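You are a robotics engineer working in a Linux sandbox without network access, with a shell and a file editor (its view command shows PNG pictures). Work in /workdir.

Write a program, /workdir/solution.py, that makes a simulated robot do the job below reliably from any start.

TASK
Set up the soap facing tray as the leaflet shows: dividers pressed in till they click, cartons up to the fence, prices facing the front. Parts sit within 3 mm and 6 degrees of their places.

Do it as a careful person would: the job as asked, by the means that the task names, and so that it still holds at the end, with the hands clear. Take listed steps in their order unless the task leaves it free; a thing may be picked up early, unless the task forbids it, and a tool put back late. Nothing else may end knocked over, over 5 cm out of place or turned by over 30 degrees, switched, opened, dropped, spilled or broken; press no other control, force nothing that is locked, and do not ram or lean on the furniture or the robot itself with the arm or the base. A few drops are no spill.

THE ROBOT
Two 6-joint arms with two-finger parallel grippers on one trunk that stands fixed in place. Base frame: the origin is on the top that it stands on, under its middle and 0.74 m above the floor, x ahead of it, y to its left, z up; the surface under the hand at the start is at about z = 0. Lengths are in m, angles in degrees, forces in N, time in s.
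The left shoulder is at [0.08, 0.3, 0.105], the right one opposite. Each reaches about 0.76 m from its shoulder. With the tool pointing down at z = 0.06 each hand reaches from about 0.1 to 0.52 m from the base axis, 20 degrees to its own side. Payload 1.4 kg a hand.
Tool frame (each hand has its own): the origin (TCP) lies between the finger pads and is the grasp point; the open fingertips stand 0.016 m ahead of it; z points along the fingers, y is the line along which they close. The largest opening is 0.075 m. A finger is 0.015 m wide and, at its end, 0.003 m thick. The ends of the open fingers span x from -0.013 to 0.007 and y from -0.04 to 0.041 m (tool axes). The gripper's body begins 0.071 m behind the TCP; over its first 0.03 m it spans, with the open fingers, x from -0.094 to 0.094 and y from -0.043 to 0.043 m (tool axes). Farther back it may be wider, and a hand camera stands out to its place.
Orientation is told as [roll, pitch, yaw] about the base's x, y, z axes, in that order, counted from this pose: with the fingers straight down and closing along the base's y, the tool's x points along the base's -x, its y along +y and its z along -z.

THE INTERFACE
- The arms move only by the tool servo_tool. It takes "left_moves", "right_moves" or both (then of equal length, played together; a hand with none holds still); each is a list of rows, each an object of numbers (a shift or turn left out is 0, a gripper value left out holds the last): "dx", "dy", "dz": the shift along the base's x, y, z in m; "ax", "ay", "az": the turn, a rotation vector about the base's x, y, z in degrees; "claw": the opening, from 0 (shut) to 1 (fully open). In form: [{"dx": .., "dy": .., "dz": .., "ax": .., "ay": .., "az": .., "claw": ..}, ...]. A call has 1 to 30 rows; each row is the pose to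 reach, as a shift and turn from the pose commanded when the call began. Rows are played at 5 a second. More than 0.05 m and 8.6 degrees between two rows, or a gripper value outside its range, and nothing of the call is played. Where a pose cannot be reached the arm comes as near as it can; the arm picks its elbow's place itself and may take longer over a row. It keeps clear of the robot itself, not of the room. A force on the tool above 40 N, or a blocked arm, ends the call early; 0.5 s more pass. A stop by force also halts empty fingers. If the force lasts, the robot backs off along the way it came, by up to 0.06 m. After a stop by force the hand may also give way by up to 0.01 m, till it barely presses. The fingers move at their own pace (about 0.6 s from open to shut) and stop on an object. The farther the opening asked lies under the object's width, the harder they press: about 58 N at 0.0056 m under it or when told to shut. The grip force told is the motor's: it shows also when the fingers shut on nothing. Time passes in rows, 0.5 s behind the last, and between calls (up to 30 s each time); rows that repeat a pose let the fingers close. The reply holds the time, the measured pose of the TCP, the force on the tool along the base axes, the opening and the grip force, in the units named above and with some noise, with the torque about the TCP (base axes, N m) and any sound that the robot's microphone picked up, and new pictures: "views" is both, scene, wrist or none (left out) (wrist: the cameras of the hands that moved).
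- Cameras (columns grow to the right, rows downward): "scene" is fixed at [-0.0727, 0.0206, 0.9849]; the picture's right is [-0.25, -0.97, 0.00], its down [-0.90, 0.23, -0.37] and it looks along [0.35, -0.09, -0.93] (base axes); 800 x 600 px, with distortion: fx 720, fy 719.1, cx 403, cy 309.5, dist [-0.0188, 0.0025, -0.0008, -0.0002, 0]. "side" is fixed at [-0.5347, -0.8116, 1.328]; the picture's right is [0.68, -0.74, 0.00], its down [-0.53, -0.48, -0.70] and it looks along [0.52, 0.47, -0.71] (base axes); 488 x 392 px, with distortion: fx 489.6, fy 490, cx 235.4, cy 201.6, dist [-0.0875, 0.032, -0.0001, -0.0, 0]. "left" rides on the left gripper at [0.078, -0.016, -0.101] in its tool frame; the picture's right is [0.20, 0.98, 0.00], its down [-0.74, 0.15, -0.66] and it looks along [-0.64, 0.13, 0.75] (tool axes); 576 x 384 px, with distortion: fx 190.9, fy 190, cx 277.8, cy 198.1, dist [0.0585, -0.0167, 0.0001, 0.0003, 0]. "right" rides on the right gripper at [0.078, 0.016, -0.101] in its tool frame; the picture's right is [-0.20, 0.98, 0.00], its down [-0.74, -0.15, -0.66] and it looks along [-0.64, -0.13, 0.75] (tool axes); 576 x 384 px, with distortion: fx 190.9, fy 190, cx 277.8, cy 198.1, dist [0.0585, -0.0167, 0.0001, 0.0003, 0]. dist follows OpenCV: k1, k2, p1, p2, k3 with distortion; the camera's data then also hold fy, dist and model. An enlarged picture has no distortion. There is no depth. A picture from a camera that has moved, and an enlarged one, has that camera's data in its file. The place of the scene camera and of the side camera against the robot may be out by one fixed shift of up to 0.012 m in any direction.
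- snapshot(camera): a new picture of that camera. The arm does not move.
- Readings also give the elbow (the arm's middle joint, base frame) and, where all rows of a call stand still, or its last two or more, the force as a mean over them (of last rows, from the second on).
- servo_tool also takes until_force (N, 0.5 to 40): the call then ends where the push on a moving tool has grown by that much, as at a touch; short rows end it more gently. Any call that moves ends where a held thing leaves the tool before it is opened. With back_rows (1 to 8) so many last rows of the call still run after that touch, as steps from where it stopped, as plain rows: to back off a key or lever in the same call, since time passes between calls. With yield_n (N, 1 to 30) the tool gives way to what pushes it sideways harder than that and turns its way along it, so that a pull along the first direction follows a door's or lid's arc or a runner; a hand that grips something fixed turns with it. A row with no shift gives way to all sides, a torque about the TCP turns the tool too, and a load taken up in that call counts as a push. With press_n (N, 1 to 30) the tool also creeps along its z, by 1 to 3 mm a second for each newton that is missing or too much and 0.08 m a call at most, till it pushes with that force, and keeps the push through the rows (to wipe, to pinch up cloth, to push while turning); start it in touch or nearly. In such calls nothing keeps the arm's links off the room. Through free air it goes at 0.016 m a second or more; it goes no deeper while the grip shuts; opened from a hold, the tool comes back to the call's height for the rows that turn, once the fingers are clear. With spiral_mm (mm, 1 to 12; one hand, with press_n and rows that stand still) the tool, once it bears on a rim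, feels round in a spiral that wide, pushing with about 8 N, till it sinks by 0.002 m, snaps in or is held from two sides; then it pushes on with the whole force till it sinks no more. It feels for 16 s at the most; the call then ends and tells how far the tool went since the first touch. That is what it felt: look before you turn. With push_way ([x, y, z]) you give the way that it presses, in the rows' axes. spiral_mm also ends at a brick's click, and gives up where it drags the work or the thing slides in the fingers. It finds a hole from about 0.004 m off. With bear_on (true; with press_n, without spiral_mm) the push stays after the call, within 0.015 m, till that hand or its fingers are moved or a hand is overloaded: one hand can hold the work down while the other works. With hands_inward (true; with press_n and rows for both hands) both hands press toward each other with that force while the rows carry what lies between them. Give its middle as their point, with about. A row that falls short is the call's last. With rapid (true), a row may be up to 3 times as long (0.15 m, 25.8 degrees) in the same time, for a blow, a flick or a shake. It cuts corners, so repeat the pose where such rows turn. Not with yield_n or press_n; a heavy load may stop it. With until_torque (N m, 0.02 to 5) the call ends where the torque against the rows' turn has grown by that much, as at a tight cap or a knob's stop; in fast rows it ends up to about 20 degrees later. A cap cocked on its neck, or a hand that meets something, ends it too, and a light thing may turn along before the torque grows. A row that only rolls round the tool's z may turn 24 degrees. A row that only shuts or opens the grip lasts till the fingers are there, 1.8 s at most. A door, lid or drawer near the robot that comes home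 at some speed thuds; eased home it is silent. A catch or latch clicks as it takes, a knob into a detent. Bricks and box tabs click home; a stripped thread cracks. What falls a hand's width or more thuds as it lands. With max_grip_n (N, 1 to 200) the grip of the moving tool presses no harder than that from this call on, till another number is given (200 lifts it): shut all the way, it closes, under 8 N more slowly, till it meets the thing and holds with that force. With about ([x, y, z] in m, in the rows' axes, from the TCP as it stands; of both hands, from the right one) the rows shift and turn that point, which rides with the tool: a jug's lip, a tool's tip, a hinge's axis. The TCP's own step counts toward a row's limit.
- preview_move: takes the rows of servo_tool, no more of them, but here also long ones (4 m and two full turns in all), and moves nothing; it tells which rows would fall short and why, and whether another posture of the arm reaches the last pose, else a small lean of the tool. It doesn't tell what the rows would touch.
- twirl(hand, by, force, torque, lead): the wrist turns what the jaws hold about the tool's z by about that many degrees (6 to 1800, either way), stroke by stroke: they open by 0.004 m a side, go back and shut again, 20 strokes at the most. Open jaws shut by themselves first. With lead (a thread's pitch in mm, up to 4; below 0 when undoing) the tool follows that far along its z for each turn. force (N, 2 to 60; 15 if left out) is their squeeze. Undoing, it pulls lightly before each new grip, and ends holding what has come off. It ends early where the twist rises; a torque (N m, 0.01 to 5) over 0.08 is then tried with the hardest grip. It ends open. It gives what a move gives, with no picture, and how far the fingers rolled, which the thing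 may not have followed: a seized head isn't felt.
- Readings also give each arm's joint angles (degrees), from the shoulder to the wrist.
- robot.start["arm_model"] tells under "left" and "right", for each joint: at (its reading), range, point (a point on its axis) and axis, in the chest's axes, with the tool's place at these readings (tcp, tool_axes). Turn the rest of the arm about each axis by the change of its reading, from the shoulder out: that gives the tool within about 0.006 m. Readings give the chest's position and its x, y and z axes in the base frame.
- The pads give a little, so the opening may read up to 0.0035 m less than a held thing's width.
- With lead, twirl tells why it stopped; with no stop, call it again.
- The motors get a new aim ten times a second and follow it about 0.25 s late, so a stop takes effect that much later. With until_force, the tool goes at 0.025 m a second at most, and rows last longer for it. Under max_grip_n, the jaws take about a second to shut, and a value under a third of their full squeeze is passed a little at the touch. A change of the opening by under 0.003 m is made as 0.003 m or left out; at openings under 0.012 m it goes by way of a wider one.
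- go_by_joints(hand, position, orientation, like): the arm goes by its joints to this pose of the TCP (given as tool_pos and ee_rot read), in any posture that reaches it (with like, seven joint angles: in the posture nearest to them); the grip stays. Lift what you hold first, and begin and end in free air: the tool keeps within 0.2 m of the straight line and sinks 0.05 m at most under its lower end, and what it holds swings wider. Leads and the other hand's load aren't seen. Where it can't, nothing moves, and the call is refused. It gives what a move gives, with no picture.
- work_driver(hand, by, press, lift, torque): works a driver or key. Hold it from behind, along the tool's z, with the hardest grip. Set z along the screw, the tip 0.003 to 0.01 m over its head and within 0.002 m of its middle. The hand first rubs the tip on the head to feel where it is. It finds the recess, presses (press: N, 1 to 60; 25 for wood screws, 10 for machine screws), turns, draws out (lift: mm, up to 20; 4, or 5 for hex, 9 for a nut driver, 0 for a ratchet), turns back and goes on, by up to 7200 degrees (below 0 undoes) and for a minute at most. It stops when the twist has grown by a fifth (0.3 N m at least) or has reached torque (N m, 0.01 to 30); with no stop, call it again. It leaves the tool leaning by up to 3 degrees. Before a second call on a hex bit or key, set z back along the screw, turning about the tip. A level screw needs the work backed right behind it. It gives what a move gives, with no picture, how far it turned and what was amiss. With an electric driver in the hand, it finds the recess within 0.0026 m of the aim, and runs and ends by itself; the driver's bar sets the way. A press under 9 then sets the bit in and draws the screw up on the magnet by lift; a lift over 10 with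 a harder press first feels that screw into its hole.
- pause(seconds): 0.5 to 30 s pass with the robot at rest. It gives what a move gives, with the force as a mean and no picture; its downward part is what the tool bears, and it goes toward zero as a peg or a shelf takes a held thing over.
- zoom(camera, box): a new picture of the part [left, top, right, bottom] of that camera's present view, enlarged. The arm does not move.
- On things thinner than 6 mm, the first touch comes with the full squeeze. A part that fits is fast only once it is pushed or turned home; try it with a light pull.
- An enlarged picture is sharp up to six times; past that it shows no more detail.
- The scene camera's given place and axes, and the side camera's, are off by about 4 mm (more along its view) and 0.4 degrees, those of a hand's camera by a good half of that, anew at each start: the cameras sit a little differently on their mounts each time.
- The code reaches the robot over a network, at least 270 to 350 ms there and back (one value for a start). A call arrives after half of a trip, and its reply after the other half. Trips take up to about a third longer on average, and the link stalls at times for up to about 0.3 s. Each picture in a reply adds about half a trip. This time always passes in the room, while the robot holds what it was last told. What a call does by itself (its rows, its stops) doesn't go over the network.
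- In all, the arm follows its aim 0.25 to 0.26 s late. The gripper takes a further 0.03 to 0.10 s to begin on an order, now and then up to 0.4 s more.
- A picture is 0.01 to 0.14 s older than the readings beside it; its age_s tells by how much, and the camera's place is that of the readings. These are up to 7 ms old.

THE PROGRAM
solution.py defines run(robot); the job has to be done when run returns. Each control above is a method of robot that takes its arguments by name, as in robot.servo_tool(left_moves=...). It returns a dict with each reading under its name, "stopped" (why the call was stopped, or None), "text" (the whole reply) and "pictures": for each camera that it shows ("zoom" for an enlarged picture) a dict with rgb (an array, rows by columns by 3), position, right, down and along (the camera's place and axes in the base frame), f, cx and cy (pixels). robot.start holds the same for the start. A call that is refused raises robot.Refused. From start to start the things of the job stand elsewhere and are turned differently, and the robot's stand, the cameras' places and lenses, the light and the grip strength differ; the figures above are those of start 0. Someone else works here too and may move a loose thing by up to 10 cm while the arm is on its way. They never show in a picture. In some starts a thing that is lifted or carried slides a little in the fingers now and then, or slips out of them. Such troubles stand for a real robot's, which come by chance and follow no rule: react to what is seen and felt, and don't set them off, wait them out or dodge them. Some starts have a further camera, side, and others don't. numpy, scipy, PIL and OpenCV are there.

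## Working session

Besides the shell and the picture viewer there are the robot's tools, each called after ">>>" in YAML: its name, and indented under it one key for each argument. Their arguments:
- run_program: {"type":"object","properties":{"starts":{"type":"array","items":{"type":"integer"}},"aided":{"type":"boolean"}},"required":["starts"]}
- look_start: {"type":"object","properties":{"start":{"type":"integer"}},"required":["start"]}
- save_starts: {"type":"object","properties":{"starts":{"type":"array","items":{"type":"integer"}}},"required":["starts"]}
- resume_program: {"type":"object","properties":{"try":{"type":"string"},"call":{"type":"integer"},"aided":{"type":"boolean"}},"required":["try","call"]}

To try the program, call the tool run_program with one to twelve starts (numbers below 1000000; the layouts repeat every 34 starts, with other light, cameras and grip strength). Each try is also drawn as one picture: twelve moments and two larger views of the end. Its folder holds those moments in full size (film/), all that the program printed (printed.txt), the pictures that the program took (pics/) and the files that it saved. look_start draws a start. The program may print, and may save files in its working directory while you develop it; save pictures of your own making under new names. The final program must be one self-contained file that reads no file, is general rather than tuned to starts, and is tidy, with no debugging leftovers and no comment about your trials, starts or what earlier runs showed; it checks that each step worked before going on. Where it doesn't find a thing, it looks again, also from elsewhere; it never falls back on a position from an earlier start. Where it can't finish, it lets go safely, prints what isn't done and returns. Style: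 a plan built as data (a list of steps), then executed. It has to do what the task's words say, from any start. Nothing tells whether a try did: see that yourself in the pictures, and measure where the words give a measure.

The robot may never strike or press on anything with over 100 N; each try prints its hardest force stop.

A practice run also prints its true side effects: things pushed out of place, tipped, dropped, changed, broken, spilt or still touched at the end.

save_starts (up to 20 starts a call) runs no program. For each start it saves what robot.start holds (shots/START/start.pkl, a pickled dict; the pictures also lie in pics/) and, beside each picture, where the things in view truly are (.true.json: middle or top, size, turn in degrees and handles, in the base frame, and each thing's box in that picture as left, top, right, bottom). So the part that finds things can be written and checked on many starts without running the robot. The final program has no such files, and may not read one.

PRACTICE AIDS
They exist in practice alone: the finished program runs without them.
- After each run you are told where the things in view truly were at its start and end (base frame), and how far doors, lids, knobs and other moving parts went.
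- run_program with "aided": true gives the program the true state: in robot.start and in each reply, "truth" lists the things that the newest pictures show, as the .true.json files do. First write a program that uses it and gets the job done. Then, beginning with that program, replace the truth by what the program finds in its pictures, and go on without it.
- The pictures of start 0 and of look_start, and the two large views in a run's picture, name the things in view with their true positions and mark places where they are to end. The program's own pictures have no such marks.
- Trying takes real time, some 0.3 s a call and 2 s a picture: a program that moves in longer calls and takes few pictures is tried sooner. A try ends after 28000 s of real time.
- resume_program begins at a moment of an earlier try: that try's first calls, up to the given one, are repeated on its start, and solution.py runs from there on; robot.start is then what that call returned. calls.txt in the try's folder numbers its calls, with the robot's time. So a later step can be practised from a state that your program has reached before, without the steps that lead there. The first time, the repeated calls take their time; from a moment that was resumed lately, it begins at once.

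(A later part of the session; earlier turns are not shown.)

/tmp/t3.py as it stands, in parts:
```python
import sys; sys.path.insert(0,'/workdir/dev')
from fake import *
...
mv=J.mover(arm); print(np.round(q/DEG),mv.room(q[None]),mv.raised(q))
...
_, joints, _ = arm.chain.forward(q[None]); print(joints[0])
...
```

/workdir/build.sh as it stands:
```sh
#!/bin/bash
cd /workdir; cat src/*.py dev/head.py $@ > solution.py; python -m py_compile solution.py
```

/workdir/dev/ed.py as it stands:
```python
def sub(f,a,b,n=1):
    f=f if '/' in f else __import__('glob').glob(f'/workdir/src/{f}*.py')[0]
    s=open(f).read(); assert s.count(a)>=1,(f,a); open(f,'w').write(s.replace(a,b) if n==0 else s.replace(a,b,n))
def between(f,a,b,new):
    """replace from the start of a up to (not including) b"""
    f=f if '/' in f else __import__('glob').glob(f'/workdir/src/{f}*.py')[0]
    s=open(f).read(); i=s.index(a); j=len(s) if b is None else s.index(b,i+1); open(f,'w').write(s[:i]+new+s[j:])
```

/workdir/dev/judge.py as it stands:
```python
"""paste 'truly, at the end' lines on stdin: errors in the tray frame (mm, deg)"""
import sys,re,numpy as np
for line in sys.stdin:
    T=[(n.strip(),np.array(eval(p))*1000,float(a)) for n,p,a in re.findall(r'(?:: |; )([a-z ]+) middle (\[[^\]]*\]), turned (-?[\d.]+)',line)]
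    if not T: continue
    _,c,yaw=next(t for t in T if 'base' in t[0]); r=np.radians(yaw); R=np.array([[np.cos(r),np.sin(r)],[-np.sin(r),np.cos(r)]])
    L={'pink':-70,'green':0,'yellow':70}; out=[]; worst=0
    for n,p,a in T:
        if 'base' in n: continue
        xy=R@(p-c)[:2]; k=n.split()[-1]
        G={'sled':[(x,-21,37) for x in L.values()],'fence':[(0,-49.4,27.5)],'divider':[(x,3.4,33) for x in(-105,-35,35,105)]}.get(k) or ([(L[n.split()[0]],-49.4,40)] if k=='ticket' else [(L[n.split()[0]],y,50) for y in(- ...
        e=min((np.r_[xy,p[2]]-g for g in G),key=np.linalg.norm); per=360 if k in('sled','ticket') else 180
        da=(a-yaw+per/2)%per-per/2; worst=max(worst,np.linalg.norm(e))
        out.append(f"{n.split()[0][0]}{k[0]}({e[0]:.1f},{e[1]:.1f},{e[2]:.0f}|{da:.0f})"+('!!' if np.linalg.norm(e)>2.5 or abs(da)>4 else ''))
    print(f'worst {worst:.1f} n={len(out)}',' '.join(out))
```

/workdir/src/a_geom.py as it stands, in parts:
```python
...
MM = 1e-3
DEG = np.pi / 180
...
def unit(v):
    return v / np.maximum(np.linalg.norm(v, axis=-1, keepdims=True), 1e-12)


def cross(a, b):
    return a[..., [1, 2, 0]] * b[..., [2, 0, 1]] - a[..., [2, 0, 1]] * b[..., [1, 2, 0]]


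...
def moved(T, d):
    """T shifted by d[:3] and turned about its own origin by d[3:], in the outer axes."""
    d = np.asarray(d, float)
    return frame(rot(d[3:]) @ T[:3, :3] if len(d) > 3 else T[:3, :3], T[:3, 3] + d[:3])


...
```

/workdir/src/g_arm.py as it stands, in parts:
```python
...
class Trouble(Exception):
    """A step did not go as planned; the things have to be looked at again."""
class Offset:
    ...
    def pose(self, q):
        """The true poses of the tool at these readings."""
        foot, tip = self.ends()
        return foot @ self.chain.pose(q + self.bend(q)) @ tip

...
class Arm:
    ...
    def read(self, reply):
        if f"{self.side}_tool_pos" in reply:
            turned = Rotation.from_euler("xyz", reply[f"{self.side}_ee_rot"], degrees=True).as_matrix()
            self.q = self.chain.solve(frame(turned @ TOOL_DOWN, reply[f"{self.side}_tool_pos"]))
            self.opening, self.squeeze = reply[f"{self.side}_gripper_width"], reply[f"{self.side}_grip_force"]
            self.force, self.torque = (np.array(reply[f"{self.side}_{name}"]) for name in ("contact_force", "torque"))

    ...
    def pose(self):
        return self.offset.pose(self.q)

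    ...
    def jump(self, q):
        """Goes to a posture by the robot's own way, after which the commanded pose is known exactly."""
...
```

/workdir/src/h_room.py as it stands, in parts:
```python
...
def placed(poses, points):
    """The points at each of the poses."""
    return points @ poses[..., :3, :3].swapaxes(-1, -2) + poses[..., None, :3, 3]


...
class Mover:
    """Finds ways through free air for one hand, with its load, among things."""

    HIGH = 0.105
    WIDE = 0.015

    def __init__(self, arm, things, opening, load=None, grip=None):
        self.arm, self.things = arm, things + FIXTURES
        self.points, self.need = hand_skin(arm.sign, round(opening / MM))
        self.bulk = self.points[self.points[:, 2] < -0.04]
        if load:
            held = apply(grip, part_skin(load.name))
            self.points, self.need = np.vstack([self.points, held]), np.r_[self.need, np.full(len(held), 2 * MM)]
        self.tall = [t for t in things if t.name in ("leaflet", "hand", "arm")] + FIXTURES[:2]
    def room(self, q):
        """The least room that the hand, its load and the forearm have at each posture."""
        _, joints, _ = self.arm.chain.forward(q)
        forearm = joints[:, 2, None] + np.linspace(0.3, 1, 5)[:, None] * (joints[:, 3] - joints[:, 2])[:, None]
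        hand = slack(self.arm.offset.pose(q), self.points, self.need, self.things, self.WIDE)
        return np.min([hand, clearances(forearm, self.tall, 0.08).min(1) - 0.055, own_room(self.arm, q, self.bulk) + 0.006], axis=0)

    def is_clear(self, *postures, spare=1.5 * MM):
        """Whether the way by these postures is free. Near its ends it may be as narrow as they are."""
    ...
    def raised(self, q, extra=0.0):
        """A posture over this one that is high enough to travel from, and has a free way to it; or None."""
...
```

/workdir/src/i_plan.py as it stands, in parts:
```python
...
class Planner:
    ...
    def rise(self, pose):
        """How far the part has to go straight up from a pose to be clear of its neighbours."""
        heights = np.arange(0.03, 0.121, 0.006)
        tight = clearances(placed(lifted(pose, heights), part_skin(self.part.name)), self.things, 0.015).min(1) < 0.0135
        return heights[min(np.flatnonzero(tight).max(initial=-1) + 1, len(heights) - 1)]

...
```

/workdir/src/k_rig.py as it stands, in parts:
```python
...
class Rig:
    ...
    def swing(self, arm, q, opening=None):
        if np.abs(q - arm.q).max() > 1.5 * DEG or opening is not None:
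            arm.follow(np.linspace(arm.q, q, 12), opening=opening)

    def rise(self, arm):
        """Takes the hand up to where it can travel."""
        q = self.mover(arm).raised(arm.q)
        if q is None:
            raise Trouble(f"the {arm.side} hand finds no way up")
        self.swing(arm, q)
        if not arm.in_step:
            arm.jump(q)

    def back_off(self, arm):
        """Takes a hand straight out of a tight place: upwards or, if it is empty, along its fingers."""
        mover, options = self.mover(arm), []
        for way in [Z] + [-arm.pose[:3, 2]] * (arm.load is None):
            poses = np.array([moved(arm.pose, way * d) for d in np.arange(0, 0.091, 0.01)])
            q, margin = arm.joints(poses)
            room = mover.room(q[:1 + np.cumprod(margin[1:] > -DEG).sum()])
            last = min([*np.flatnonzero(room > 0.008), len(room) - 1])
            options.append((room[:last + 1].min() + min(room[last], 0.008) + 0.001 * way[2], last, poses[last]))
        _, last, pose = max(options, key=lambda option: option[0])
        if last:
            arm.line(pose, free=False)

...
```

```bash
cd /workdir && export OMP_NUM_THREADS=1 && cat dev/ed.py && grep -n "raised(\|\.way(\|default_rng" src/*.py && cat src/i_plan.py
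```

```text
def sub(f,a,b,n=1):
    f=f if '/' in f else __import__('glob').glob(f'/workdir/src/{f}*.py')[0]
    s=open(f).read(); assert s.count(a)>=1,(f,a); open(f,'w').write(s.replace(a,b) if n==0 else s.replace(a,b,n))
def between(f,a,b,new):
    """replace from the start of a up to (not including) b"""
    f=f if '/' in f else __import__('glob').glob(f'/workdir/src/{f}*.py')[0]
    s=open(f).read(); i=s.index(a); j=len(s) if b is None else s.index(b,i+1); open(f,'w').write(s[:i]+new+s[j:])
src/c_fit.py:233:        self.rng = np.random.default_rng(0)
src/e_find.py:201:    rng, shape, skin_points, eye = np.random.default_rng(0), SHAPES[name], part_skin(name), view.pose[:3, 3]
src/h_room.py:112:    def raised(self, q, extra=0.0):
src/h_room.py:127:        rng = np.random.default_rng(0)
src/i_plan.py:156:        return all(mover.raised(q) is not None for mover in movers[:2 - self.in_place])
src/i_plan.py:263:        rng, best = np.random.default_rng(0), None
src/k_rig.py:55:        q = self.mover(arm).raised(arm.q)
src/k_rig.py:78:        for posture in self.mover(arm, opening).way(arm.q, q):
src/k_rig.py:84:        q = self.mover(arm, opening).raised(q) if margin > 0 else None

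# ---------------------------------------------------------------- choosing grasps

# Ways to hold a part, in its own axes: the box that is held (mm), the way the fingers close, the way they come in
# (and whether also from the other side), how deep they reach (mm), the places across (mm), and a price.
PLATE, BAR = ((-2, -46, -23), (2, 46, 23)), ((-120, -2, -12.5), (120, 2, 12.5))
PADDLE, LIP = ((-21, 52, -19.3), (21, 57, 27)), ((-13, -57, -27), (13, -50, -16.7))
BLOCK, CLIP = ((-25, -15, -36), (25, 15, 36)), ((-24, -5.2, -15.25), (24, 5.2, 15.25))
HOLDS = {
    "divider": [(PLATE, X, -Z, False, 25, (0, -24, 24), 0), (PLATE, X, Y, True, 24, (0,), 0.5), (PLATE, Z, X, True, 3.7, (0, -22, 22), 0.5)],
    "fence": [(BAR, Y, Z, True, 14, (0, -12, 12, -60, 60), 0), (BAR, Z, Y, True, 3.7, (0, -50, 50), 0.5)],
    "sled": [(PADDLE, X, -Z, False, 22, (0,), 0), (PADDLE, Y, -Z, False, 22, (0,), 0.2), (PADDLE, Y, X, True, 22, (6,), 0.5),
             (PADDLE, X, Y, True, 4.5, (0, 10), 1), (LIP, X, -Z, False, 9.5, (0,), 2.5)],
    "carton": [(BLOCK, X, Z, True, 24, (0,), 0), (BLOCK, Y, Z, True, 24, (0,), 0.1),
               (BLOCK, X, Y, True, 22, (0, -18, 18), 0.2), (BLOCK, Y, X, True, 24, (0, -18, 18), 0.2)],
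    "ticket": [(CLIP, X, Y, True, 8.8, (0, -6, 6), 0), (CLIP, Y, -Z, False, 14, (0,), 0), (CLIP, X, -Z, False, 14, (0,), 0.4),
               (CLIP, Z, Y, True, 8.8, (0, -12, 12), 0.4)]}
FINGER_OUTLINE = np.array([[5.5, 0, 16], [-6, 0, 16], [-26, 0, -8]]) * MM

# The turns that leave a part looking the same, and the ways in which it can be set down on the table.
ALIKE = {"divider": HALF_TURNS[:1], "fence": HALF_TURNS, "carton": HALF_TURNS[:1], "sled": [], "ticket": []}
STABLE = {"divider": [], "fence": [], "carton": [UPRIGHT], "sled": [UPRIGHT], "ticket": [ON_BACK]}
NO_ROUTE = np.inf, None


@lru_cache(maxsize=None)
def grasps(kind, eager):
    """All grasps of a kind of part: the tool's pose in its frame, the width held, the depth and the price.

    Eager ones also lie all along the part, and reach less deep."""
    found = []
    for span, close, inward, either, deep, usual, price in HOLDS[kind]:
        lo, hi = np.array(span) * MM
        across = np.abs(cross(close, inward))
        spare = (hi - lo) @ across / 2 / MM - 8
        holds = [(deep, place, price + 0.008 * abs(place)) for place in usual]
        holds += [(depth, place, price + 1 + 0.008 * abs(place)) for depth in {deep, min(deep, 9)} if eager
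                  for place in np.linspace(-spare, spare, 2 * min(4, round(spare / 13)) + 1) * (spare > 6.5)]
        for way, (depth, place, cost), lean, y in product((inward, -inward)[:1 + either], holds, np.arange(-50, 51, 10) * DEG, (close, -close)):
            z = rot(close * lean) @ way
            R = np.array([cross(y, z), y, z]).T
            sunk = depth * MM - (FINGER_OUTLINE @ R.T @ way).max()
            at = (lo + hi) / 2 + way * (sunk - (hi - lo) / 2) + across * (place * MM + (z @ across) / (z @ way) * (sunk - depth * MM / 2))
            found.append((frame(R, at), (hi - lo) @ close, depth * MM, cost))
    return found


class Leg:
    """One hand's share in moving a part: its grasp, how it takes the part, and where it brings it."""

    def __init__(self, arm, part, tool, width, depth):
        self.arm, self.part, self.tool, self.width, self.depth = arm, part, tool, width, depth
        self.gap = self.rise_in = self.rise_out = self.to = self.holder = None
        self.is_last = self.in_place = False


def opened(width, gap):
    return float(np.clip(width + 2 * gap, 0.012, Arm.FULL))


def cheapest(*routes):
    return min(routes, key=lambda route: route[0], default=NO_ROUTE)


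def is_near(pose, seat):
    """Whether a part stands in its seat but for a small shift or turn."""
    d = gap(seat, pose)
    return norm(d[:2]) < 0.012 and abs(d[2]) < 0.002 and norm(d[3:]) < 10 * DEG


class Planner:
    """Finds how to get a part to its goal: in one hand, from hand to hand, or by way of a place to set it down.

    A route is a price and the legs to go next. An eager planner also takes a part where there is hardly room for that."""

    GAPS, RELEASE = (0.009, 0.0055, 0.0028), 0.0035

    def __init__(self, arms, things, clutter, tried, part, goal, eager=False):
        self.arms, self.clutter, self.tried, self.part, self.eager = arms, clutter, tried, part, eager
        self.things = [t for t in things if t is not part]
        held = [(inv(arm.grip), arm.leg.width, arm.leg.depth, 0) for arm in arms if arm.load is part]
        self.tools, self.widths, self.depths, self.prices = (np.array(column) for column in zip(*grasps(part.kind, eager), *held))
        self.goals = [goal] + [goal @ T for T in ALIKE[part.kind]]
        self.held, self.in_place = bool(held), not held and not part.astray and any(is_near(part.pose, g) for g in self.goals)
        self.rise_in, self.rise_out = (0.04, 0.04) if self.in_place else (self.rise(part.pose), self.rise(goal))

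    def variant(self, part, goal, without=()):
        return Planner(self.arms, [t for t in self.things if t not in without], self.clutter, self.tried, part, goal)

    def rise(self, pose):
        """How far the part has to go straight up from a pose to be clear of its neighbours."""
        heights = np.arange(0.03, 0.121, 0.006)
        tight = clearances(placed(lifted(pose, heights), part_skin(self.part.name)), self.things, 0.015).min(1) < 0.0135
        return heights[min(np.flatnonzero(tight).max(initial=-1) + 1, len(heights) - 1)]

    def stand(self, arm, pose, rise, gap, among=True):
        """The price of each grasp for coming straight down on the part at a pose; infinite where it cannot be done."""
        prices, tools, eager = np.full(len(self.tools), np.inf), pose @ self.tools, self.eager and pose is self.part.pose
        some = np.flatnonzero((tools[:, 2, 2] < -np.cos(56 * DEG)) & (np.abs(tools[:, 2, 1]) < (0.75 if eager else 0.42)) & among)
        if not len(some):
            return prices
        path = lifted(tools[some], np.linspace(0, rise, 4))
        ends, margin = arm.joints(path[:, ::3])
        margin = np.minimum(margin, ends[..., 2] - arm.chain.least[2] - (0 if eager else 10 * DEG)).min(1)
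        for width in set(self.widths[some]):
            alike = (self.widths[some] == width) & (margin > 2.5 * DEG)
            points, need = hand_skin(arm.sign, round(opened(width, gap) / MM))
            own = slack(path[alike], points, need, [Thing(self.part.name, pose)], 0.006, False).min(1, initial=1)
            room = slack(path[alike], points, need, self.things + FIXTURES, 0.006).min(1, initial=1)
            room = np.min([room, np.where((some[alike] == len(self.tools) - 1) & self.held, 1, own),
                           own_room(arm, ends[alike], points[points[:, 2] < -0.04]).min(1, initial=1) / 4], axis=0)
            lean = np.arccos(np.clip(-tools[some[alike], 2, 2], -1, 1))
            price = (0.3 * (lean / (30 * DEG)) ** 2 + 1.5 * np.exp(-margin[alike] / (5 * DEG)) + 1.5 * np.exp(-room.clip(0) / (1.5 * MM)) - room.clip(max=0) / MM
                     + self.clutter.price(placed(path[alike, 0], points[::5])))
            prices[some[alike]] = np.where(room > (-2.5 if eager else -0.3) * MM, price, np.inf)
        return prices

    def failed(self, arm, pose):
        """What each grasp costs more for being like one that has failed this hand at that place."""
        extra = np.zeros(len(self.tools))
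        for other, kind, tool in self.tried:
            if other is arm and kind == self.part.kind:
                off = pose @ self.tools - tool
                extra += 1.2 * np.exp(-np.abs(off[:, :3, :3]).sum((1, 2)) ** 2 - (off[:, :3, 3] ** 2).sum(1) / 0.03 ** 2)
        return extra

    @cached_property
    def takes(self):
        """For each arm, gap and grasp: the price of taking the part where it is."""
        if self.held:
            return {arm: np.where((np.arange(len(self.tools)) == len(self.tools) - 1) & (arm.load is self.part), 0, np.inf)[None]
                    for arm in self.arms}
        return {arm: np.array([self.stand(arm, self.part.pose, self.rise_in, gap) + 0.5 * k for k, gap in enumerate(self.GAPS[:2 + self.eager])])
                + self.prices + self.failed(arm, self.part.pose) for arm in self.arms}

    @cached_property
    def puts(self):
        """For each arm, goal and grasp: the price of putting the part there."""
        return {arm: np.array([self.stand(arm, goal, self.rise_out, self.RELEASE) + self.failed(arm, goal)
                               + (np.inf if self.in_place and not is_near(self.part.pose, goal) else 0) for goal in self.goals])
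                for arm in self.arms}

    def leg(self, arm, number):
        return Leg(arm, self.part, self.tools[number], self.widths[number], self.depths[number])

    def first_leg(self, arm, number):
        leg = self.leg(arm, number)
        leg.gap, leg.rise_in = self.GAPS[self.takes[arm][:, number].argmin()], self.rise_in
        return leg

    def has_way_out(self, leg, pose, rise):
        """Whether the hand can get up from over the part at this pose, without the part and with it."""
        q = leg.arm.joints(moved(pose @ leg.tool, Z * rise))[0]
        movers = (Mover(leg.arm, self.things + [Thing(self.part.name, pose)], opened(leg.width, self.RELEASE)),
                  Mover(leg.arm, self.things, leg.width, self.part, inv(leg.tool)))
        return all(mover.raised(q) is not None for mover in movers[:2 - self.in_place])

    def can_start(self, leg):
        return self.held or self.has_way_out(leg, self.part.pose, self.rise_in)

    def ends_at_goal(self, leg, number):
        leg.to, leg.rise_out = self.goals[self.puts[leg.arm][:, number].argmin()], self.rise_out
        leg.holder, leg.is_last = next(t for t in self.things if t.name == "tray"), True
        return self.has_way_out(leg, leg.to, leg.rise_out)

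    @cached_property
    def direct(self):
        options = sorted((price, k, number) for k, arm in enumerate(self.arms)
                         for number, price in enumerate(self.takes[arm].min(0) + self.puts[arm].min(0)) if price < np.inf)
        for price, k, number in options[:8]:
            leg = self.first_leg(self.arms[k], number)
            leg.in_place = self.in_place
            if self.can_start(leg) and self.ends_at_goal(leg, number):
                return price, [leg]
        return NO_ROUTE

    # -- by way of a place to set the part down

    def free_poses(self, rests, towards):
        """Ways to set the part on the table with room round it: for each turn, the best few places well apart."""
        spots = np.mgrid[0.13:0.52:0.015, -0.45:0.46:0.015, 0:1].reshape(3, -1).T
        room = np.minimum(clearances(spots + 0.004 * Z, self.things + FIXTURES, 0.05), self.clutter.distance(spots))
        spots, poses = spots[room > 0.026], []
        for rest, yaw in product(resting(self.part.name, *rests) if len(spots) else (), np.arange(0, 360, 30) * DEG):
            pose = turn(Z, yaw) @ rest
            points = spots[:, None] + apply(pose, part_skin(self.part.name)[::3]) * (1, 1, 0) + 0.004 * Z
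            room = np.minimum(clearances(points, self.things + FIXTURES, 0.04), self.clutter.distance(points)).min(1)
            worth = np.where(room > 0.014, room - 0.08 * np.linalg.norm(spots[:, :2] - towards, axis=1), -np.inf)
            for _ in range(5):
                if worth.max() > -np.inf:
                    poses.append(moved(pose, spots[worth.argmax()]))
                    worth[np.linalg.norm(spots - spots[worth.argmax()], axis=1) < 0.09] = -np.inf
        return poses

    def free_slots(self):
        """The poses that the part can have in empty slots, each with its holder."""
        slots = empty_slots(self.part.name, self.things + [self.part, Thing(self.part.name, self.goals[0])])
        return [(pose @ T, holder) for pose, holder in slots for T in [UPRIGHT] + ALIKE[self.part.kind]]

    def set_downs(self, places):
        """For each place that a hand can bring the part to: the price and the leg."""
        takes, routes = [self.takes[arm].min(0) for arm in self.arms], []
        for pose, holder in places:
            prices = np.array([p + self.failed(arm, pose) + self.stand(arm, pose, 0.036, self.RELEASE, p < p.min() + 1.5)
                               for arm, p in zip(self.arms, takes)])
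            if prices.min() < np.inf:
                k, number = np.unravel_index(prices.argmin(), prices.shape)
                leg = self.first_leg(self.arms[k], number)
                leg.to, leg.holder = pose, holder
                routes.append((prices.min() + 1.5, [leg]))
        return routes

    def can_set_down(self, leg):
        leg.rise_out = self.rise(leg.to)
        return self.can_start(leg) and self.has_way_out(leg, leg.to, leg.rise_out)

    @cached_property
    def stations(self):
        poses = self.free_poses(STABLE[self.part.kind], (0.28, self.goals[0][1, 3] / 2))
        return self.set_downs([(pose, None) for pose in poses] + self.free_slots())

    def by_station(self, then):
        """Sets the part down, so that it can go on from there "direct" or "hand_to_hand"."""
        def outlook(pose):
            puts = [self.puts[arm].min(0) for arm in self.arms]
            if then == "direct":
                return min((p + self.prices + self.stand(arm, pose, 0.036, self.GAPS[0], p < p.min() + 0.8)).min() for arm, p in zip(self.arms, puts))
            return min((self.prices + self.stand(arm, pose, 0.036, self.GAPS[0], (self.prices < 0.01) & (p.min() < np.inf))).min() + p.min()
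                       for arm, p in zip(self.arms, puts[::-1]))

        best = NO_ROUTE
        options = sorted((price + outlook(legs[0].to), k) for k, (price, legs) in enumerate(self.stations))
        for hope, k in options[:8]:
            price, legs = self.stations[k]
            if hope + (0.3 if then == "direct" else 2.5) < best[0] and self.can_set_down(legs[0]):
                best = cheapest(best, (price + getattr(self.variant(Thing(self.part.name, legs[0].to), self.goals[0]), then)[0], legs))
        return best

    def aside(self, rests, avoid=()):
        """Sets the part down anywhere that is well away from some places."""
        places = [(pose, None) for pose in self.free_poses(rests, self.part.place[:2])] + self.free_slots()
        routes = self.set_downs([(pose, holder) for pose, holder in places if all(norm(pose[:2, 3] - p[:2]) > 0.15 for p in avoid)])
        return next((route for route in sorted(routes, key=lambda route: route[0])[:12] if self.can_set_down(route[1][0])), NO_ROUTE)

    def put_away(self):
        """Frees the hand: sets its load down as it usually rests or, failing that, on a side that it can stand on."""
        route = self.aside(STABLE[self.part.kind])
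        return route if route[1] else self.aside(SIX_SIDES)

    # -- from hand to hand

    def pair_room(self, giver, a, taker, b):
        """The least room between the two hands, while one comes in and the other backs off."""
        steps = np.array([shift(0, 0, -d) for d in (0, 0.012, 0.025, 0.045)])
        giving, taking = (round(opened(self.widths[k], 0.006) / MM) for k in (a, b))
        rooms = [slack(self.tools[k] @ steps, *hand_skin(arm.sign, opening), [Thing("hand", self.tools[j], hand_shape(other.sign, span))], 0.012, False)
                 for arm, k, opening, other, j, span in ((taker, b, taking, giver, a, round(self.widths[a] / MM)),
                                                         (giver, a, giving, taker, b, round(self.widths[b] / MM)))]
        return np.min(rooms)

    def meeting(self, giving, taking):
        """The part's pose in the air at which both hands hold it most easily, and its price."""
        rng, best = np.random.default_rng(0), None
        for spread in (None, 0.25, 0.1):
            if spread is None:
                poses = np.tile(np.eye(4), (5000, 1, 1))
                poses[:, :3, :3] = Rotation.from_quat(rng.normal(size=(5000, 4))).as_matrix()
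                poses[:, :3, 3] = rng.uniform((0.2, -0.15, 0.11), (0.4, 0.15, 0.22), (5000, 3))
            else:
                poses = np.array([moved(pose, rng.normal(size=6) * spread * (0.1, 0.1, 0.1, 1, 1, 1)) for pose in best for _ in range(100)] + list(best))
            prices = 5 * np.abs(poses[:, 2, 3] - 0.13)
            for leg in (giving, taking):
                q, margin = leg.arm.joints(np.stack([poses @ leg.tool, poses @ leg.tool @ shift(0, 0, -0.05)]))
                margin = margin.min(0)
                prices += np.exp(-(margin - 6 * DEG).clip(-0.5) / (8 * DEG)) + 0.2 * (q[0, :, 4] - np.pi / 2) ** 2 + 0.15 * q[0, :, 3] ** 2
            order = np.argsort(prices)[:25]
            poses, prices = poses[order], prices[order]
            for leg in (giving, taking):
                tools = poses @ leg.tool
                mover = Mover(leg.arm, self.things, leg.width, self.part, inv(leg.tool))
                low = placed(tools, mover.points)[..., 2].min(1)
                prices += 60 * (mover.HIGH - low).clip(0) + 200 * (mover.WIDE - mover.room(leg.arm.joints(tools)[0]))
            best = poses[np.argsort(prices)[:5]]
        giver = giving.arm.body(giving.arm.joints(best[0] @ giving.tool)[0], giving.width)
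        q, margin = taking.arm.joints(best[0] @ taking.tool @ shift(0, 0, -0.05))
        apart = Mover(taking.arm, giver, taking.width).room(q[None])[0]
        return best[0], prices.min() if apart > 0.008 and margin > 3 * DEG else np.inf

    @cached_property
    def hand_to_hand(self):
        options = []
        for giver, taker in (self.arms, self.arms[::-1]):
            takes, puts = self.takes[giver].min(0), self.puts[taker].min(0) + self.prices
            pairs = sorted((takes[a] + puts[b], a, b) for a in np.argsort(takes)[:60] for b in np.argsort(puts)[:60]
                           if takes[a] + puts[b] < np.inf and self.tools[a, :3, 2] @ self.tools[b, :3, 2] < np.cos(65 * DEG))
            for price, a, b in pairs[:120]:
                room = self.pair_room(giver, a, taker, b)
                if room > 0:
                    options.append((price + 2 * np.exp(-room / (3 * MM)) + 1.5, len(options), giver, a, taker, b))
        best, failures = NO_ROUTE, {}
        for price, _, giver, a, taker, b in sorted(options):
            kin = (giver, *np.sign(np.rint(self.tools[[a, b], :3, 1])).ravel())
            if price + 0.5 > best[0] or failures.get(kin, 0) >= 3:
                continue
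            failures[kin] = failures.get(kin, 0) + 1
            giving, taking = self.first_leg(giver, a), self.leg(taker, b)
            giving.to, extra = self.meeting(giving, taking)
            if price + extra < best[0] and extra < 4 and self.can_start(giving) and self.ends_at_goal(taking, b):
                best = price + extra, [giving, taking]
        return best

    # -- the choice

    def best(self):
        """The simplest route that is good enough, or else the cheapest."""
        best = self.direct
        for other, enough in ((lambda: self.by_station("direct"), 3.5), (lambda: self.hand_to_hand, 4.5),
                              (lambda: self.by_station("hand_to_hand"), 6.5)):
            if best[0] > enough and not self.in_place:
                best = cheapest(best, other())
        return best

    def make_room(self, loose):
        """Moves a loose neighbour that keeps the hands from the part."""
        near = sorted((t for t in loose if t in self.things and norm(t.place - self.part.place) < 0.15), key=lambda t: norm(t.place - self.part.place))
        for count in (1, 2, 3):
            options = []
            for group in combinations(near[:4], count):
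                freed = self.variant(self.part, self.goals[0], group)
                options.append((min(prices.min() for prices in freed.takes.values()), len(options), freed, group))
            for hope, _, freed, group in sorted(options)[:2]:
                price = freed.best()[0] if hope < 2 else np.inf
                for thing in group if price < np.inf else ():
                    around = Planner(self.arms, self.things + [self.part], self.clutter, self.tried, thing, moved(thing.pose, Z))
                    extra, legs = around.aside(STABLE[thing.kind], [self.part.place])
                    if legs:
                        return price + count * extra, legs
        return NO_ROUTE

    def route(self, loose):
        best = self.best()
        if best[0] > 6.5 and not self.held and not self.eager:
            best = cheapest(best, self.make_room(loose))
        return self.put_away() if best[0] == np.inf and self.held else best
```

```bash
cd /workdir && export OMP_NUM_THREADS=1 && cat > /tmp/p.py <<'EOF'
import sys; sys.path.insert(0,'/workdir/dev')
from ed import *
between('h_','    def raised(self, q, extra=0.0):',None,'''    def raised(self, q, spare=1.5 * MM):
        """A posture over this one that is high enough to travel from, and has a free way to it; or None."""
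        T = self.arm.offset.pose(q)
        out = unit((T[:3, 3] - self.arm.chain.points[0]) * (1, 1, 0))
        options = sorted((lean / 12 + abs(back) / 0.025, lean, back) for lean in range(0, 61, 6) for back in (0, 0.025, 0.05, 0.1, -0.04))
        poses = np.array([moved(T, np.r_[-back * out, cross(out, Z) * lean * DEG]) for _, lean, back in options])
        poses[:, 2, 3] += np.maximum(self.HIGH - placed(poses, self.points)[..., 2].min(1), 0)
        postures, margin = self.arm.joints(poses)
        fair = postures[margin > 2 * DEG][:12]
        return next((p for p, room in zip(fair, self.room(fair)) if room > 0.008 and self.is_clear(q, p, spare=spare)), None) if len(fair) else None

    def way_out(self, q):
        """Of the postures near a tight place, the highest and roomiest one that has a way no narrower than the place itself."""
        T = self.arm.offset.pose(q)
        poses = np.array([moved(T, d + (0, 0, 0.03, 0, 0, 0)) for d in self.RANDOM.normal(size=(150, 6)) * np.repeat((0.025, 0.12), 3)])
        postures, margin = self.arm.joints(poses)
        worth = placed(poses, self.points)[..., 2].min(1).clip(max=self.HIGH) + 5 * self.room(postures) - (margin < 2 * DEG)
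        least = min(self.room(q[None])[0], 4 * MM) - MM
        for p in postures[np.argsort(-worth)[:(worth > -0.5).sum() // 2]]:
            if self.room(np.linspace(q, p, 12)).min() > least:
                return p
        raise Trouble(f"the {self.arm.side} hand finds no way up")

    def way(self, start, end):
        """Postures that lead from one high posture to another."""
        spread = np.array([0.15, 0.3, 0.25, 0.3, 0.25, 0.4]) * np.linspace(0.3, 1.6, 90)[:, None]
        for spare in (1.5 * MM, 5 * MM):
            if self.is_clear(start, end, spare=spare):
                return [end]
            for shares in ((0.5,), (0.15, 0.85)):
                vias = start + np.multiply.outer(shares, end - start)[None] + (spread * (self.RANDOM.normal(size=(90, 6)) - (0, 0.7, 0, 0, 0, 0)))[:, None]
                vias = np.clip(vias, self.arm.chain.least + 0.05, self.arm.chain.most - 0.05)
                for via in vias[self.room(vias.reshape(-1, 6)).reshape(90, -1).min(1) >= self.WIDE - spare]:
                    if self.is_clear(start, *via, end, spare=spare):
                        return [*via, end]
        raise Trouble(f"the {self.arm.side} arm finds no free way")
''')
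sub('h_','''    HIGH = 0.105
    WIDE = 0.015
''','''    HIGH, WIDE = 0.105, 0.015
    RANDOM = np.random.default_rng(0)
''')
between('k_','    def rise(self, arm):','    def back_off','''    def rise(self, arm):
        """Takes the hand up to where it can travel; out of a tight place, by stages."""
        for _ in range(4):
            mover = self.mover(arm)
            q = mover.raised(arm.q, spare=3.5 * MM)
            if q is not None:
                self.swing(arm, q)
                return arm.in_step or arm.jump(q)
            self.swing(arm, mover.way_out(arm.q))
        raise Trouble(f"the {arm.side} hand finds no way up")

''')
sub('k_','''                self.swing(arm, q)
                return arm.in_step or arm.jump(q)
            self.swing(arm, mover.way_out(arm.q))
        raise Trouble(f"the {arm.side} hand finds no way up")
''','''                break
            self.swing(arm, mover.way_out(arm.q))
        else:
            raise Trouble(f"the {arm.side} hand finds no way up")
        self.swing(arm, q)
        if not arm.in_step:
            arm.jump(q)
''')
sub('k_','q = self.mover(arm, opening).raised(q) if margin > 0 else None','q = self.mover(arm, opening).raised(q, spare=3.5 * MM) if margin > 0 else None')
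EOF
python /tmp/p.py && ./build.sh && cat > /tmp/t4.py <<'EOF'
exec(open('/tmp/t3.py').read().split('qp=arm')[0])
import time
print(mv.raised(q,spare=3.5*MM))
for i in range(4):
    t=time.time(); p=mv.way_out(q); print(np.round(p/DEG), np.round(mv.room(np.linspace(q,p,6))*1000,1), np.round(arm.offset.pose(p)[:3,3],3), mv.raised(p) is not None, round(time.time()-t,2))
EOF
python /tmp/t4.py
```

```text
0.03 0.009 [[ 1.    0.    0.  ]
 [ 0.   -0.34 -0.94]
 [ 0.    0.    0.03]]
[ 79.  23.  84.  66.  70. -73.] [0.01] None
[ 1.37  0.44  1.07  1.5   1.22 -1.28]
[ 72.  17.  74.  82.  64. -73.] [ 9.4 15.  15.  15.  15.  15. ] [ 0.14 -0.05  0.16] True 0.04
[ 77.  21.  69.  77.  70. -82.] [ 9.4 11.1 12.9 14.8 15.  15. ] [ 0.14 -0.1   0.16] True 0.04
[ 74.  17.  77.  77.  78. -83.] [ 9.4 14.5 15.  15.  15.  15. ] [ 0.18 -0.06  0.15] True 0.04
[ 73.  20.  72.  79.  65. -70.] [ 9.4 15.  15.  15.  15.  15. ] [ 0.14 -0.07  0.16] True 0.04
```

>>> run_program:
  starts: [13,24]
  aided: true

```text
start 13: the program ran to its end; ended at 1719 s after 911 calls; force stops 0; side effects: none; picture: runs/025_start13/film.png
truly, at the start (base frame, m): facing tray base middle [0.387, -0.028, 0.016], turned -91.0 degrees; pull sled middle [0.477, 0.323, 0.027], turned -101.0 degrees; pull sled middle [0.468, 0.25, 0.027], turned -86.0 degrees; pull sled middle [0.392, 0.141, 0.027], turned -89.0 degrees; front fence middle [0.506, 0.005, 0.023], turned -91.0 degrees; pink price ticket middle [0.164, 0.018, 0.005], turned -42.0 degrees; pink soap carton middle [0.283, -0.215, 0.036], turned 172.0 degrees; pink soap carton middle [0.485, -0.231, 0.036], turned -88.0 degrees; green price ticket middle [0.244, -0.095, 0.011], turned -116.0 degrees; green soap carton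 middle [0.397, -0.311, 0.036], turned 154.0 degrees; green soap carton middle [0.401, -0.236, 0.036], turned -76.0 degrees; yellow price ticket middle [0.221, -0.151, 0.005], turned -64.0 degrees; yellow soap carton middle [0.24, -0.316, 0.036], turned -67.0 degrees; yellow soap carton middle [0.578, -0.248, 0.036], turned -71.0 degrees; lane divider middle [0.197, 0.321, 0.033], turned -83.0 degrees; lane divider middle [0.201, 0.281, 0.033], turned -83.0 degrees
truly, at the end (base frame, m): facing tray base middle [0.387, -0.028, 0.016], turned -91.0 degrees; pull sled middle [0.366, -0.027, 0.037], turned -91.0 degrees; pull sled middle [0.367, 0.043, 0.037], turned -91.0 degrees; pull sled middle [0.366, -0.097, 0.037], turned -91.0 degrees; front fence middle [0.338, -0.027, 0.028], turned -91.0 degrees; pink price ticket middle [0.339, 0.042, 0.04], turned -91.0 degrees; pink soap carton middle [0.36, 0.043, 0.05], turned -90.0 degrees; pink soap carton middle [0.392, 0.043, 0.05], turned -90.0 degrees; green price ticket middle [0.338, -0.028, 0.04], turned -91.0 degrees; green soap carton middle [0.391, -0.027, 0.05], turned 90.0 degrees; green soap carton middle [0.358, -0.027, 0.05], turned -91.0 degrees; yellow price ticket middle [0.337, -0.098, 0.04], turned -91.0 degrees; yellow soap carton middle [0.357, -0.097, 0.05], turned -91.0 degrees; yellow soap carton middle [0.389, -0.098, 0.05], turned -91.0 degrees; lane divider middle [0.391, 0.077, 0.033], turned -91.0 degrees; lane divider middle [0.39, 0.007, 0.033], turned -91.0 degrees
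At the fence: the fence sticks in its guides.
At the green ticket: the left camera does not show the green ticket as expected.
At the green ticket: the left camera does not show the green ticket as expected.
At the green ticket: the right camera does not show the green ticket as expected.
At the green ticket: the right camera does not show the green ticket as expected.
At the green ticket: the left camera does not show the green ticket as expected.

start 24: the program ran to its end; ended at 1478 s after 744 calls; force stops 0; side effects: none; picture: runs/025_start24/film.png
truly, at the start (base frame, m): facing tray base middle [0.388, 0.0, 0.016], turned -91.0 degrees; pull sled middle [0.51, 0.365, 0.027], turned -90.0 degrees; pull sled middle [0.453, 0.267, 0.027], turned -103.0 degrees; pull sled middle [0.454, 0.186, 0.027], turned -79.0 degrees; front fence middle [0.499, 0.015, 0.023], turned -86.0 degrees; pink price ticket middle [0.274, 0.041, 0.005], turned 74.0 degrees; pink soap carton middle [0.306, -0.204, 0.036], turned 120.0 degrees; pink soap carton middle [0.456, -0.204, 0.036], turned -76.0 degrees; green price ticket middle [0.372, -0.159, 0.005], turned 0.0 degrees; green soap carton middle [0.383, -0.356, 0.036], turned 11.0 degrees; green soap carton middle [0.396, -0.228, 0.036], turned -76.0 degrees; yellow price ticket middle [0.205, -0.148, 0.005], turned 53.0 degrees; yellow soap carton middle [0.333, -0.288, 0.036], turned 56.0 degrees; yellow soap carton middle [0.456, -0.332, 0.036], turned -77.0 degrees; lane divider middle [0.306, 0.308, 0.033], turned -116.0 degrees; lane divider middle [0.289, 0.272, 0.033], turned -116.0 degrees
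truly, at the end (base frame, m): facing tray base middle [0.388, 0.0, 0.016], turned -91.0 degrees; pull sled middle [0.365, -0.069, 0.037], turned -92.0 degrees; pull sled middle [0.367, 0.07, 0.037], turned -91.0 degrees; pull sled middle [0.368, 0.001, 0.037], turned -91.0 degrees; front fence middle [0.339, 0.001, 0.028], turned -91.0 degrees; pink price ticket middle [0.34, 0.07, 0.04], turned -91.0 degrees; pink soap carton middle [0.392, 0.071, 0.05], turned 89.0 degrees; pink soap carton middle [0.362, 0.071, 0.05], turned -91.0 degrees; green price ticket middle [0.338, 0.002, 0.04], turned -91.0 degrees; green soap carton middle [0.391, 0.001, 0.05], turned 89.0 degrees; green soap carton middle [0.359, 0.002, 0.05], turned -91.0 degrees; yellow price ticket middle [0.337, -0.067, 0.04], turned -91.0 degrees; yellow soap carton middle [0.358, -0.069, 0.05], turned 88.0 degrees; yellow soap carton middle [0.389, -0.069, 0.05], turned -92.0 degrees; lane divider middle [0.389, -0.105, 0.033], turned -91.0 degrees; lane divider middle [0.39, -0.035, 0.033], turned -91.0 degrees
```

```bash
cd /workdir && export OMP_NUM_THREADS=1 && python dev/judge.py <<'EOF'
truly, at the end (base frame, m): facing tray base middle [0.387, -0.028, 0.016], turned -91.0 degrees; pull sled middle [0.366, -0.027, 0.037], turned -91.0 degrees; pull sled middle [0.367, 0.043, 0.037], turned -91.0 degrees; pull sled middle [0.366, -0.097, 0.037], turned -91.0 degrees; front fence middle [0.338, -0.027, 0.028], turned -91.0 degrees; pink price ticket middle [0.339, 0.042, 0.04], turned -91.0 degrees; pink soap carton middle [0.36, 0.043, 0.05], turned -90.0 degrees; pink soap carton middle [0.392, 0.043, 0.05], turned -90.0 degrees; green price ticket middle [0.338, -0.028, 0.04], turned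 -91.0 degrees; green soap carton middle [0.391, -0.027, 0.05], turned 90.0 degrees; green soap carton middle [0.358, -0.027, 0.05], turned -91.0 degrees; yellow price ticket middle [0.337, -0.098, 0.04], turned -91.0 degrees; yellow soap carton middle [0.357, -0.097, 0.05], turned -91.0 degrees; yellow soap carton middle [0.389, -0.098, 0.05], turned -91.0 degrees; lane divider middle [0.391, 0.077, 0.033], turned -91.0 degrees; lane divider middle [0.39, 0.007, 0.033], turned -91.0 degrees
truly, at the end (base frame, m): facing tray base middle [0.388, 0.0, 0.016], turned -91.0 degrees; pull sled middle [0.365, -0.069, 0.037], turned -92.0 degrees; pull sled middle [0.367, 0.07, 0.037], turned -91.0 degrees; pull sled middle [0.368, 0.001, 0.037], turned -91.0 degrees; front fence middle [0.339, 0.001, 0.028], turned -91.0 degrees; pink price ticket middle [0.34, 0.07, 0.04], turned -91.0 degrees; pink soap carton middle [0.392, 0.071, 0.05], turned 89.0 degrees; pink soap carton middle [0.362, 0.071, 0.05], turned -91.0 degrees; green price ticket middle [0.338, 0.002, 0.04], turned -91.0 degrees; green soap carton middle [0.391, 0.001, 0.05], turned 89.0 degrees; green soap carton middle [0.359, 0.002, 0.05], turned -91.0 degrees; yellow price ticket middle [0.337, -0.067, 0.04], turned -91.0 degrees; yellow soap carton middle [0.358, -0.069, 0.05], turned 88.0 degrees; yellow soap carton middle [0.389, -0.069, 0.05], turned -92.0 degrees; lane divider middle [0.389, -0.105, 0.033], turned -91.0 degrees; lane divider middle [0.39, -0.035, 0.033], turned -91.0 degrees
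EOF
cat dev/sum.sh; dev/sum.sh 025 170 130
```

```text
worst 1.4 n=15 ps(-0.6,-0.0,0|0) ps(-0.6,-0.2,0|0) ps(-0.6,1.2,0|0) ff(-0.1,0.4,0|0) pt(0.8,0.2,0|0) pc(-0.5,-0.4,0|1) pc(-1.1,0.6,0|1) gt(0.9,0.4,0|0) gc(-1.1,0.8,0|1) gc(-0.5,-1.2,0|0) yt(0.9,0.6,0|0) yc(-0.5,-1.0,0|0) yc(-0.0,0.0,0|0) ld(-0.1,-1.2,0|0) ld(-0.0,-1.0,0|0)
worst 2.2 n=15 ps(-0.6,-0.8,0|-1) ps(0.4,-1.2,0|0) ps(-0.7,1.0,0|0) ff(-0.1,0.4,0|0) pt(0.8,0.2,0|0) pc(-1.1,-0.4,0|0) pc(-0.5,0.6,0|0) gt(-1.1,-0.6,0|0) gc(-1.1,-0.2,0|0) gc(-1.5,-1.2,0|0) yt(-2.1,-0.4,0|0) yc(-0.5,-1.0,0|-1) yc(-1.0,-1.0,0|-1) ld(-0.0,-0.6,0|0) ld(-0.0,-0.8,0|0)
#!/bin/bash
# short account of runs: dev/sum.sh 015
cd /workdir/runs
for d in $1*; do echo "## $d  $(tail -1 $d/trace.txt | cut -d']' -f1)] steps $(grep -c ===== $d/trace.txt) drops $(grep -c dropped $d/trace.txt) press $(grep -c press $d/trace.txt) rests $(grep -c rests $d/trace.txt) $(grep ===== $d/trace.txt | tail -1 | awk '{print $NF}')s"
grep -E 'TROUBLE|SLID|FAILED|STOP|FORGET|inspect|in place|thud' $d/trace.txt | cut -c1-${2:-150} | head -${3:-14}; grep -E 'Not done|Giving|Error' $d/printed.txt | head -3; done
## 025_start13  [911] steps 26 drops 30 press 7 rests 0 2086s
[336] TROUBLE the fence sticks in its guides
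[466] SLID
[469] look l FAILED tra:0.53/117 sle:0.99/84 div:0.98/99 fen:0.78/150 tic:0.15/132 hand [ 0.3  0.2 -1.8  0.2  0.  -0.1] part [-1.3 -0.6  2.   0.2  0.2  0.1] 
[470] look l FAILED tra:0.68/310 tic:0.93/185 sle:0.88/93 sle:0.85/118 tic:0.20/63 hand [ 0.8  0.5 -1.7  0.2  0.1 -0.2] part [ 0.1 -0.6  4.9  0.1 -1.  -0.2] 
[470] TROUBLE the left camera does not show the green ticket as expected
[477] SLID
[480] look l FAILED tra:0.65/259 tic:0.99/78 fen:0.83/190 sle:0.83/131 tic:0.17/100 hand [-0.4  0.5 -1.6  0.2  0.  -0.2] part [-1.4 -0.2  0.3  0.  -0.1  0. ] 
[481] look l FAILED tra:0.65/363 tic:0.99/181 fen:0.79/188 sle:0.89/96 tic:0.28/52 hand [-0.3  0.5 -1.9  0.2 -0.  -0.2] part [-2.1 -0.9  3.7 -0.1 -0.6  0. ] 
[481] TROUBLE the left camera does not show the green ticket as expected
[488] look r FAILED rac:0.53/193 tic:0.35/314 hand [-0.6 -0.5 -1.5  0.   0.3  0.1] grip [-0.5 -0.1 -0.5  0.1  1.1  0. ]  true [-87.2 -74.  152. ] tilt 71 est-true [-4.1  
[489] look r FAILED rac:0.58/497 tic:0.38/250 hand [-0.7 -0.3 -1.5  0.1  0.1  0.2] grip [-0.8 -0.1 -0.3  0.   0.7  0. ]  true [-87.2 -74.  152. ] tilt 71 est-true [-4.8  
[489] TROUBLE the right camera does not show the green ticket as expected
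[494] look r FAILED rac:0.53/177 tic:0.36/313 hand [-0.6 -0.5 -1.4  0.   0.2  0.1] grip [-0.8 -0.2 -0.3  0.1  0.9  0.1]  true [-86.2 -72.  152. ] tilt 71 est-true [-4.8  
[495] look r FAILED rac:0.57/500 tic:0.38/251 hand [-0.7 -0.5 -1.5  0.1  0.1  0.2] grip [-0.8 -0.2 -0.3 -0.1  0.3  0.1]  true [-86.2 -72.  152. ] tilt 71 est-true [-4.9  
[495] TROUBLE the right camera does not show the green ticket as expected
[500] look r FAILED rac:0.54/193 tic:0.38/311 hand [-0.4 -0.5 -1.5 -0.   0.2  0. ] grip [-0.8 -0.1 -0.3  0.1  1.   0.1]  true [-85.2 -73.  151. ] tilt 71 est-true [-4.9  
[503] look l FAILED tra:0.91/84 tic:0.00/0 sle:0.00/0 div:0.00/0 tic:0.19/31 hand [-1.  -2.2  1.3 -0.4 -0.1 -0.4] part [-0.  -0.6 -0.1 -0.2 -0.   0.1]  true [-85.2 -73.  
[504] look l FAILED tra:0.86/56 tic:0.00/0 sle:0.00/0 div:0.00/0 tic:0.29/21 hand [-1.5 -2.   1.4 -0.3 -0.1 -0.5] part [-0.  -0.7 -0.3 -0.8 -0.1  0.7]  true [-85.2 -73.  
[504] TROUBLE the left camera does not show the green ticket as expected
[520] SLID
[523] SLID
[526] SLID
[529] SLID
[540] SLID
[544] SLID
[551] SLID
[561] SLID
[563] SLID
[571] SLID
[822] route 1.0 green carton [ 0.392 -0.04   0.05 ] [('right', [[1.0, 0.0, 0.0], [0.0, -0.34, -0.94], [0.0, 0.0, 0.03]])] last in place 
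[853] route 0.9 green carton [ 0.391 -0.04   0.05 ] [('right', [[1.0, 0.0, 0.0], [0.0, -0.34, -0.94], [0.0, 0.0, 0.03]])] last in place 
## 025_start24  [744] steps 19 drops 20 press 8 rests 0 1673s
[590] route 0.6 yellow carton [ 0.358 -0.072  0.05 ] [('right', [[1.0, 0.0, 0.0], [0.0, -0.17, -0.98], [0.0, 0.0, 0.03]])] last in place 
[654] route 0.5 pink carton [0.395 0.069 0.05 ] [('left', [[1.0, 0.0, 0.0], [0.0, -0.17, -0.98], [0.0, 0.0, 0.03]])] last in place 
```

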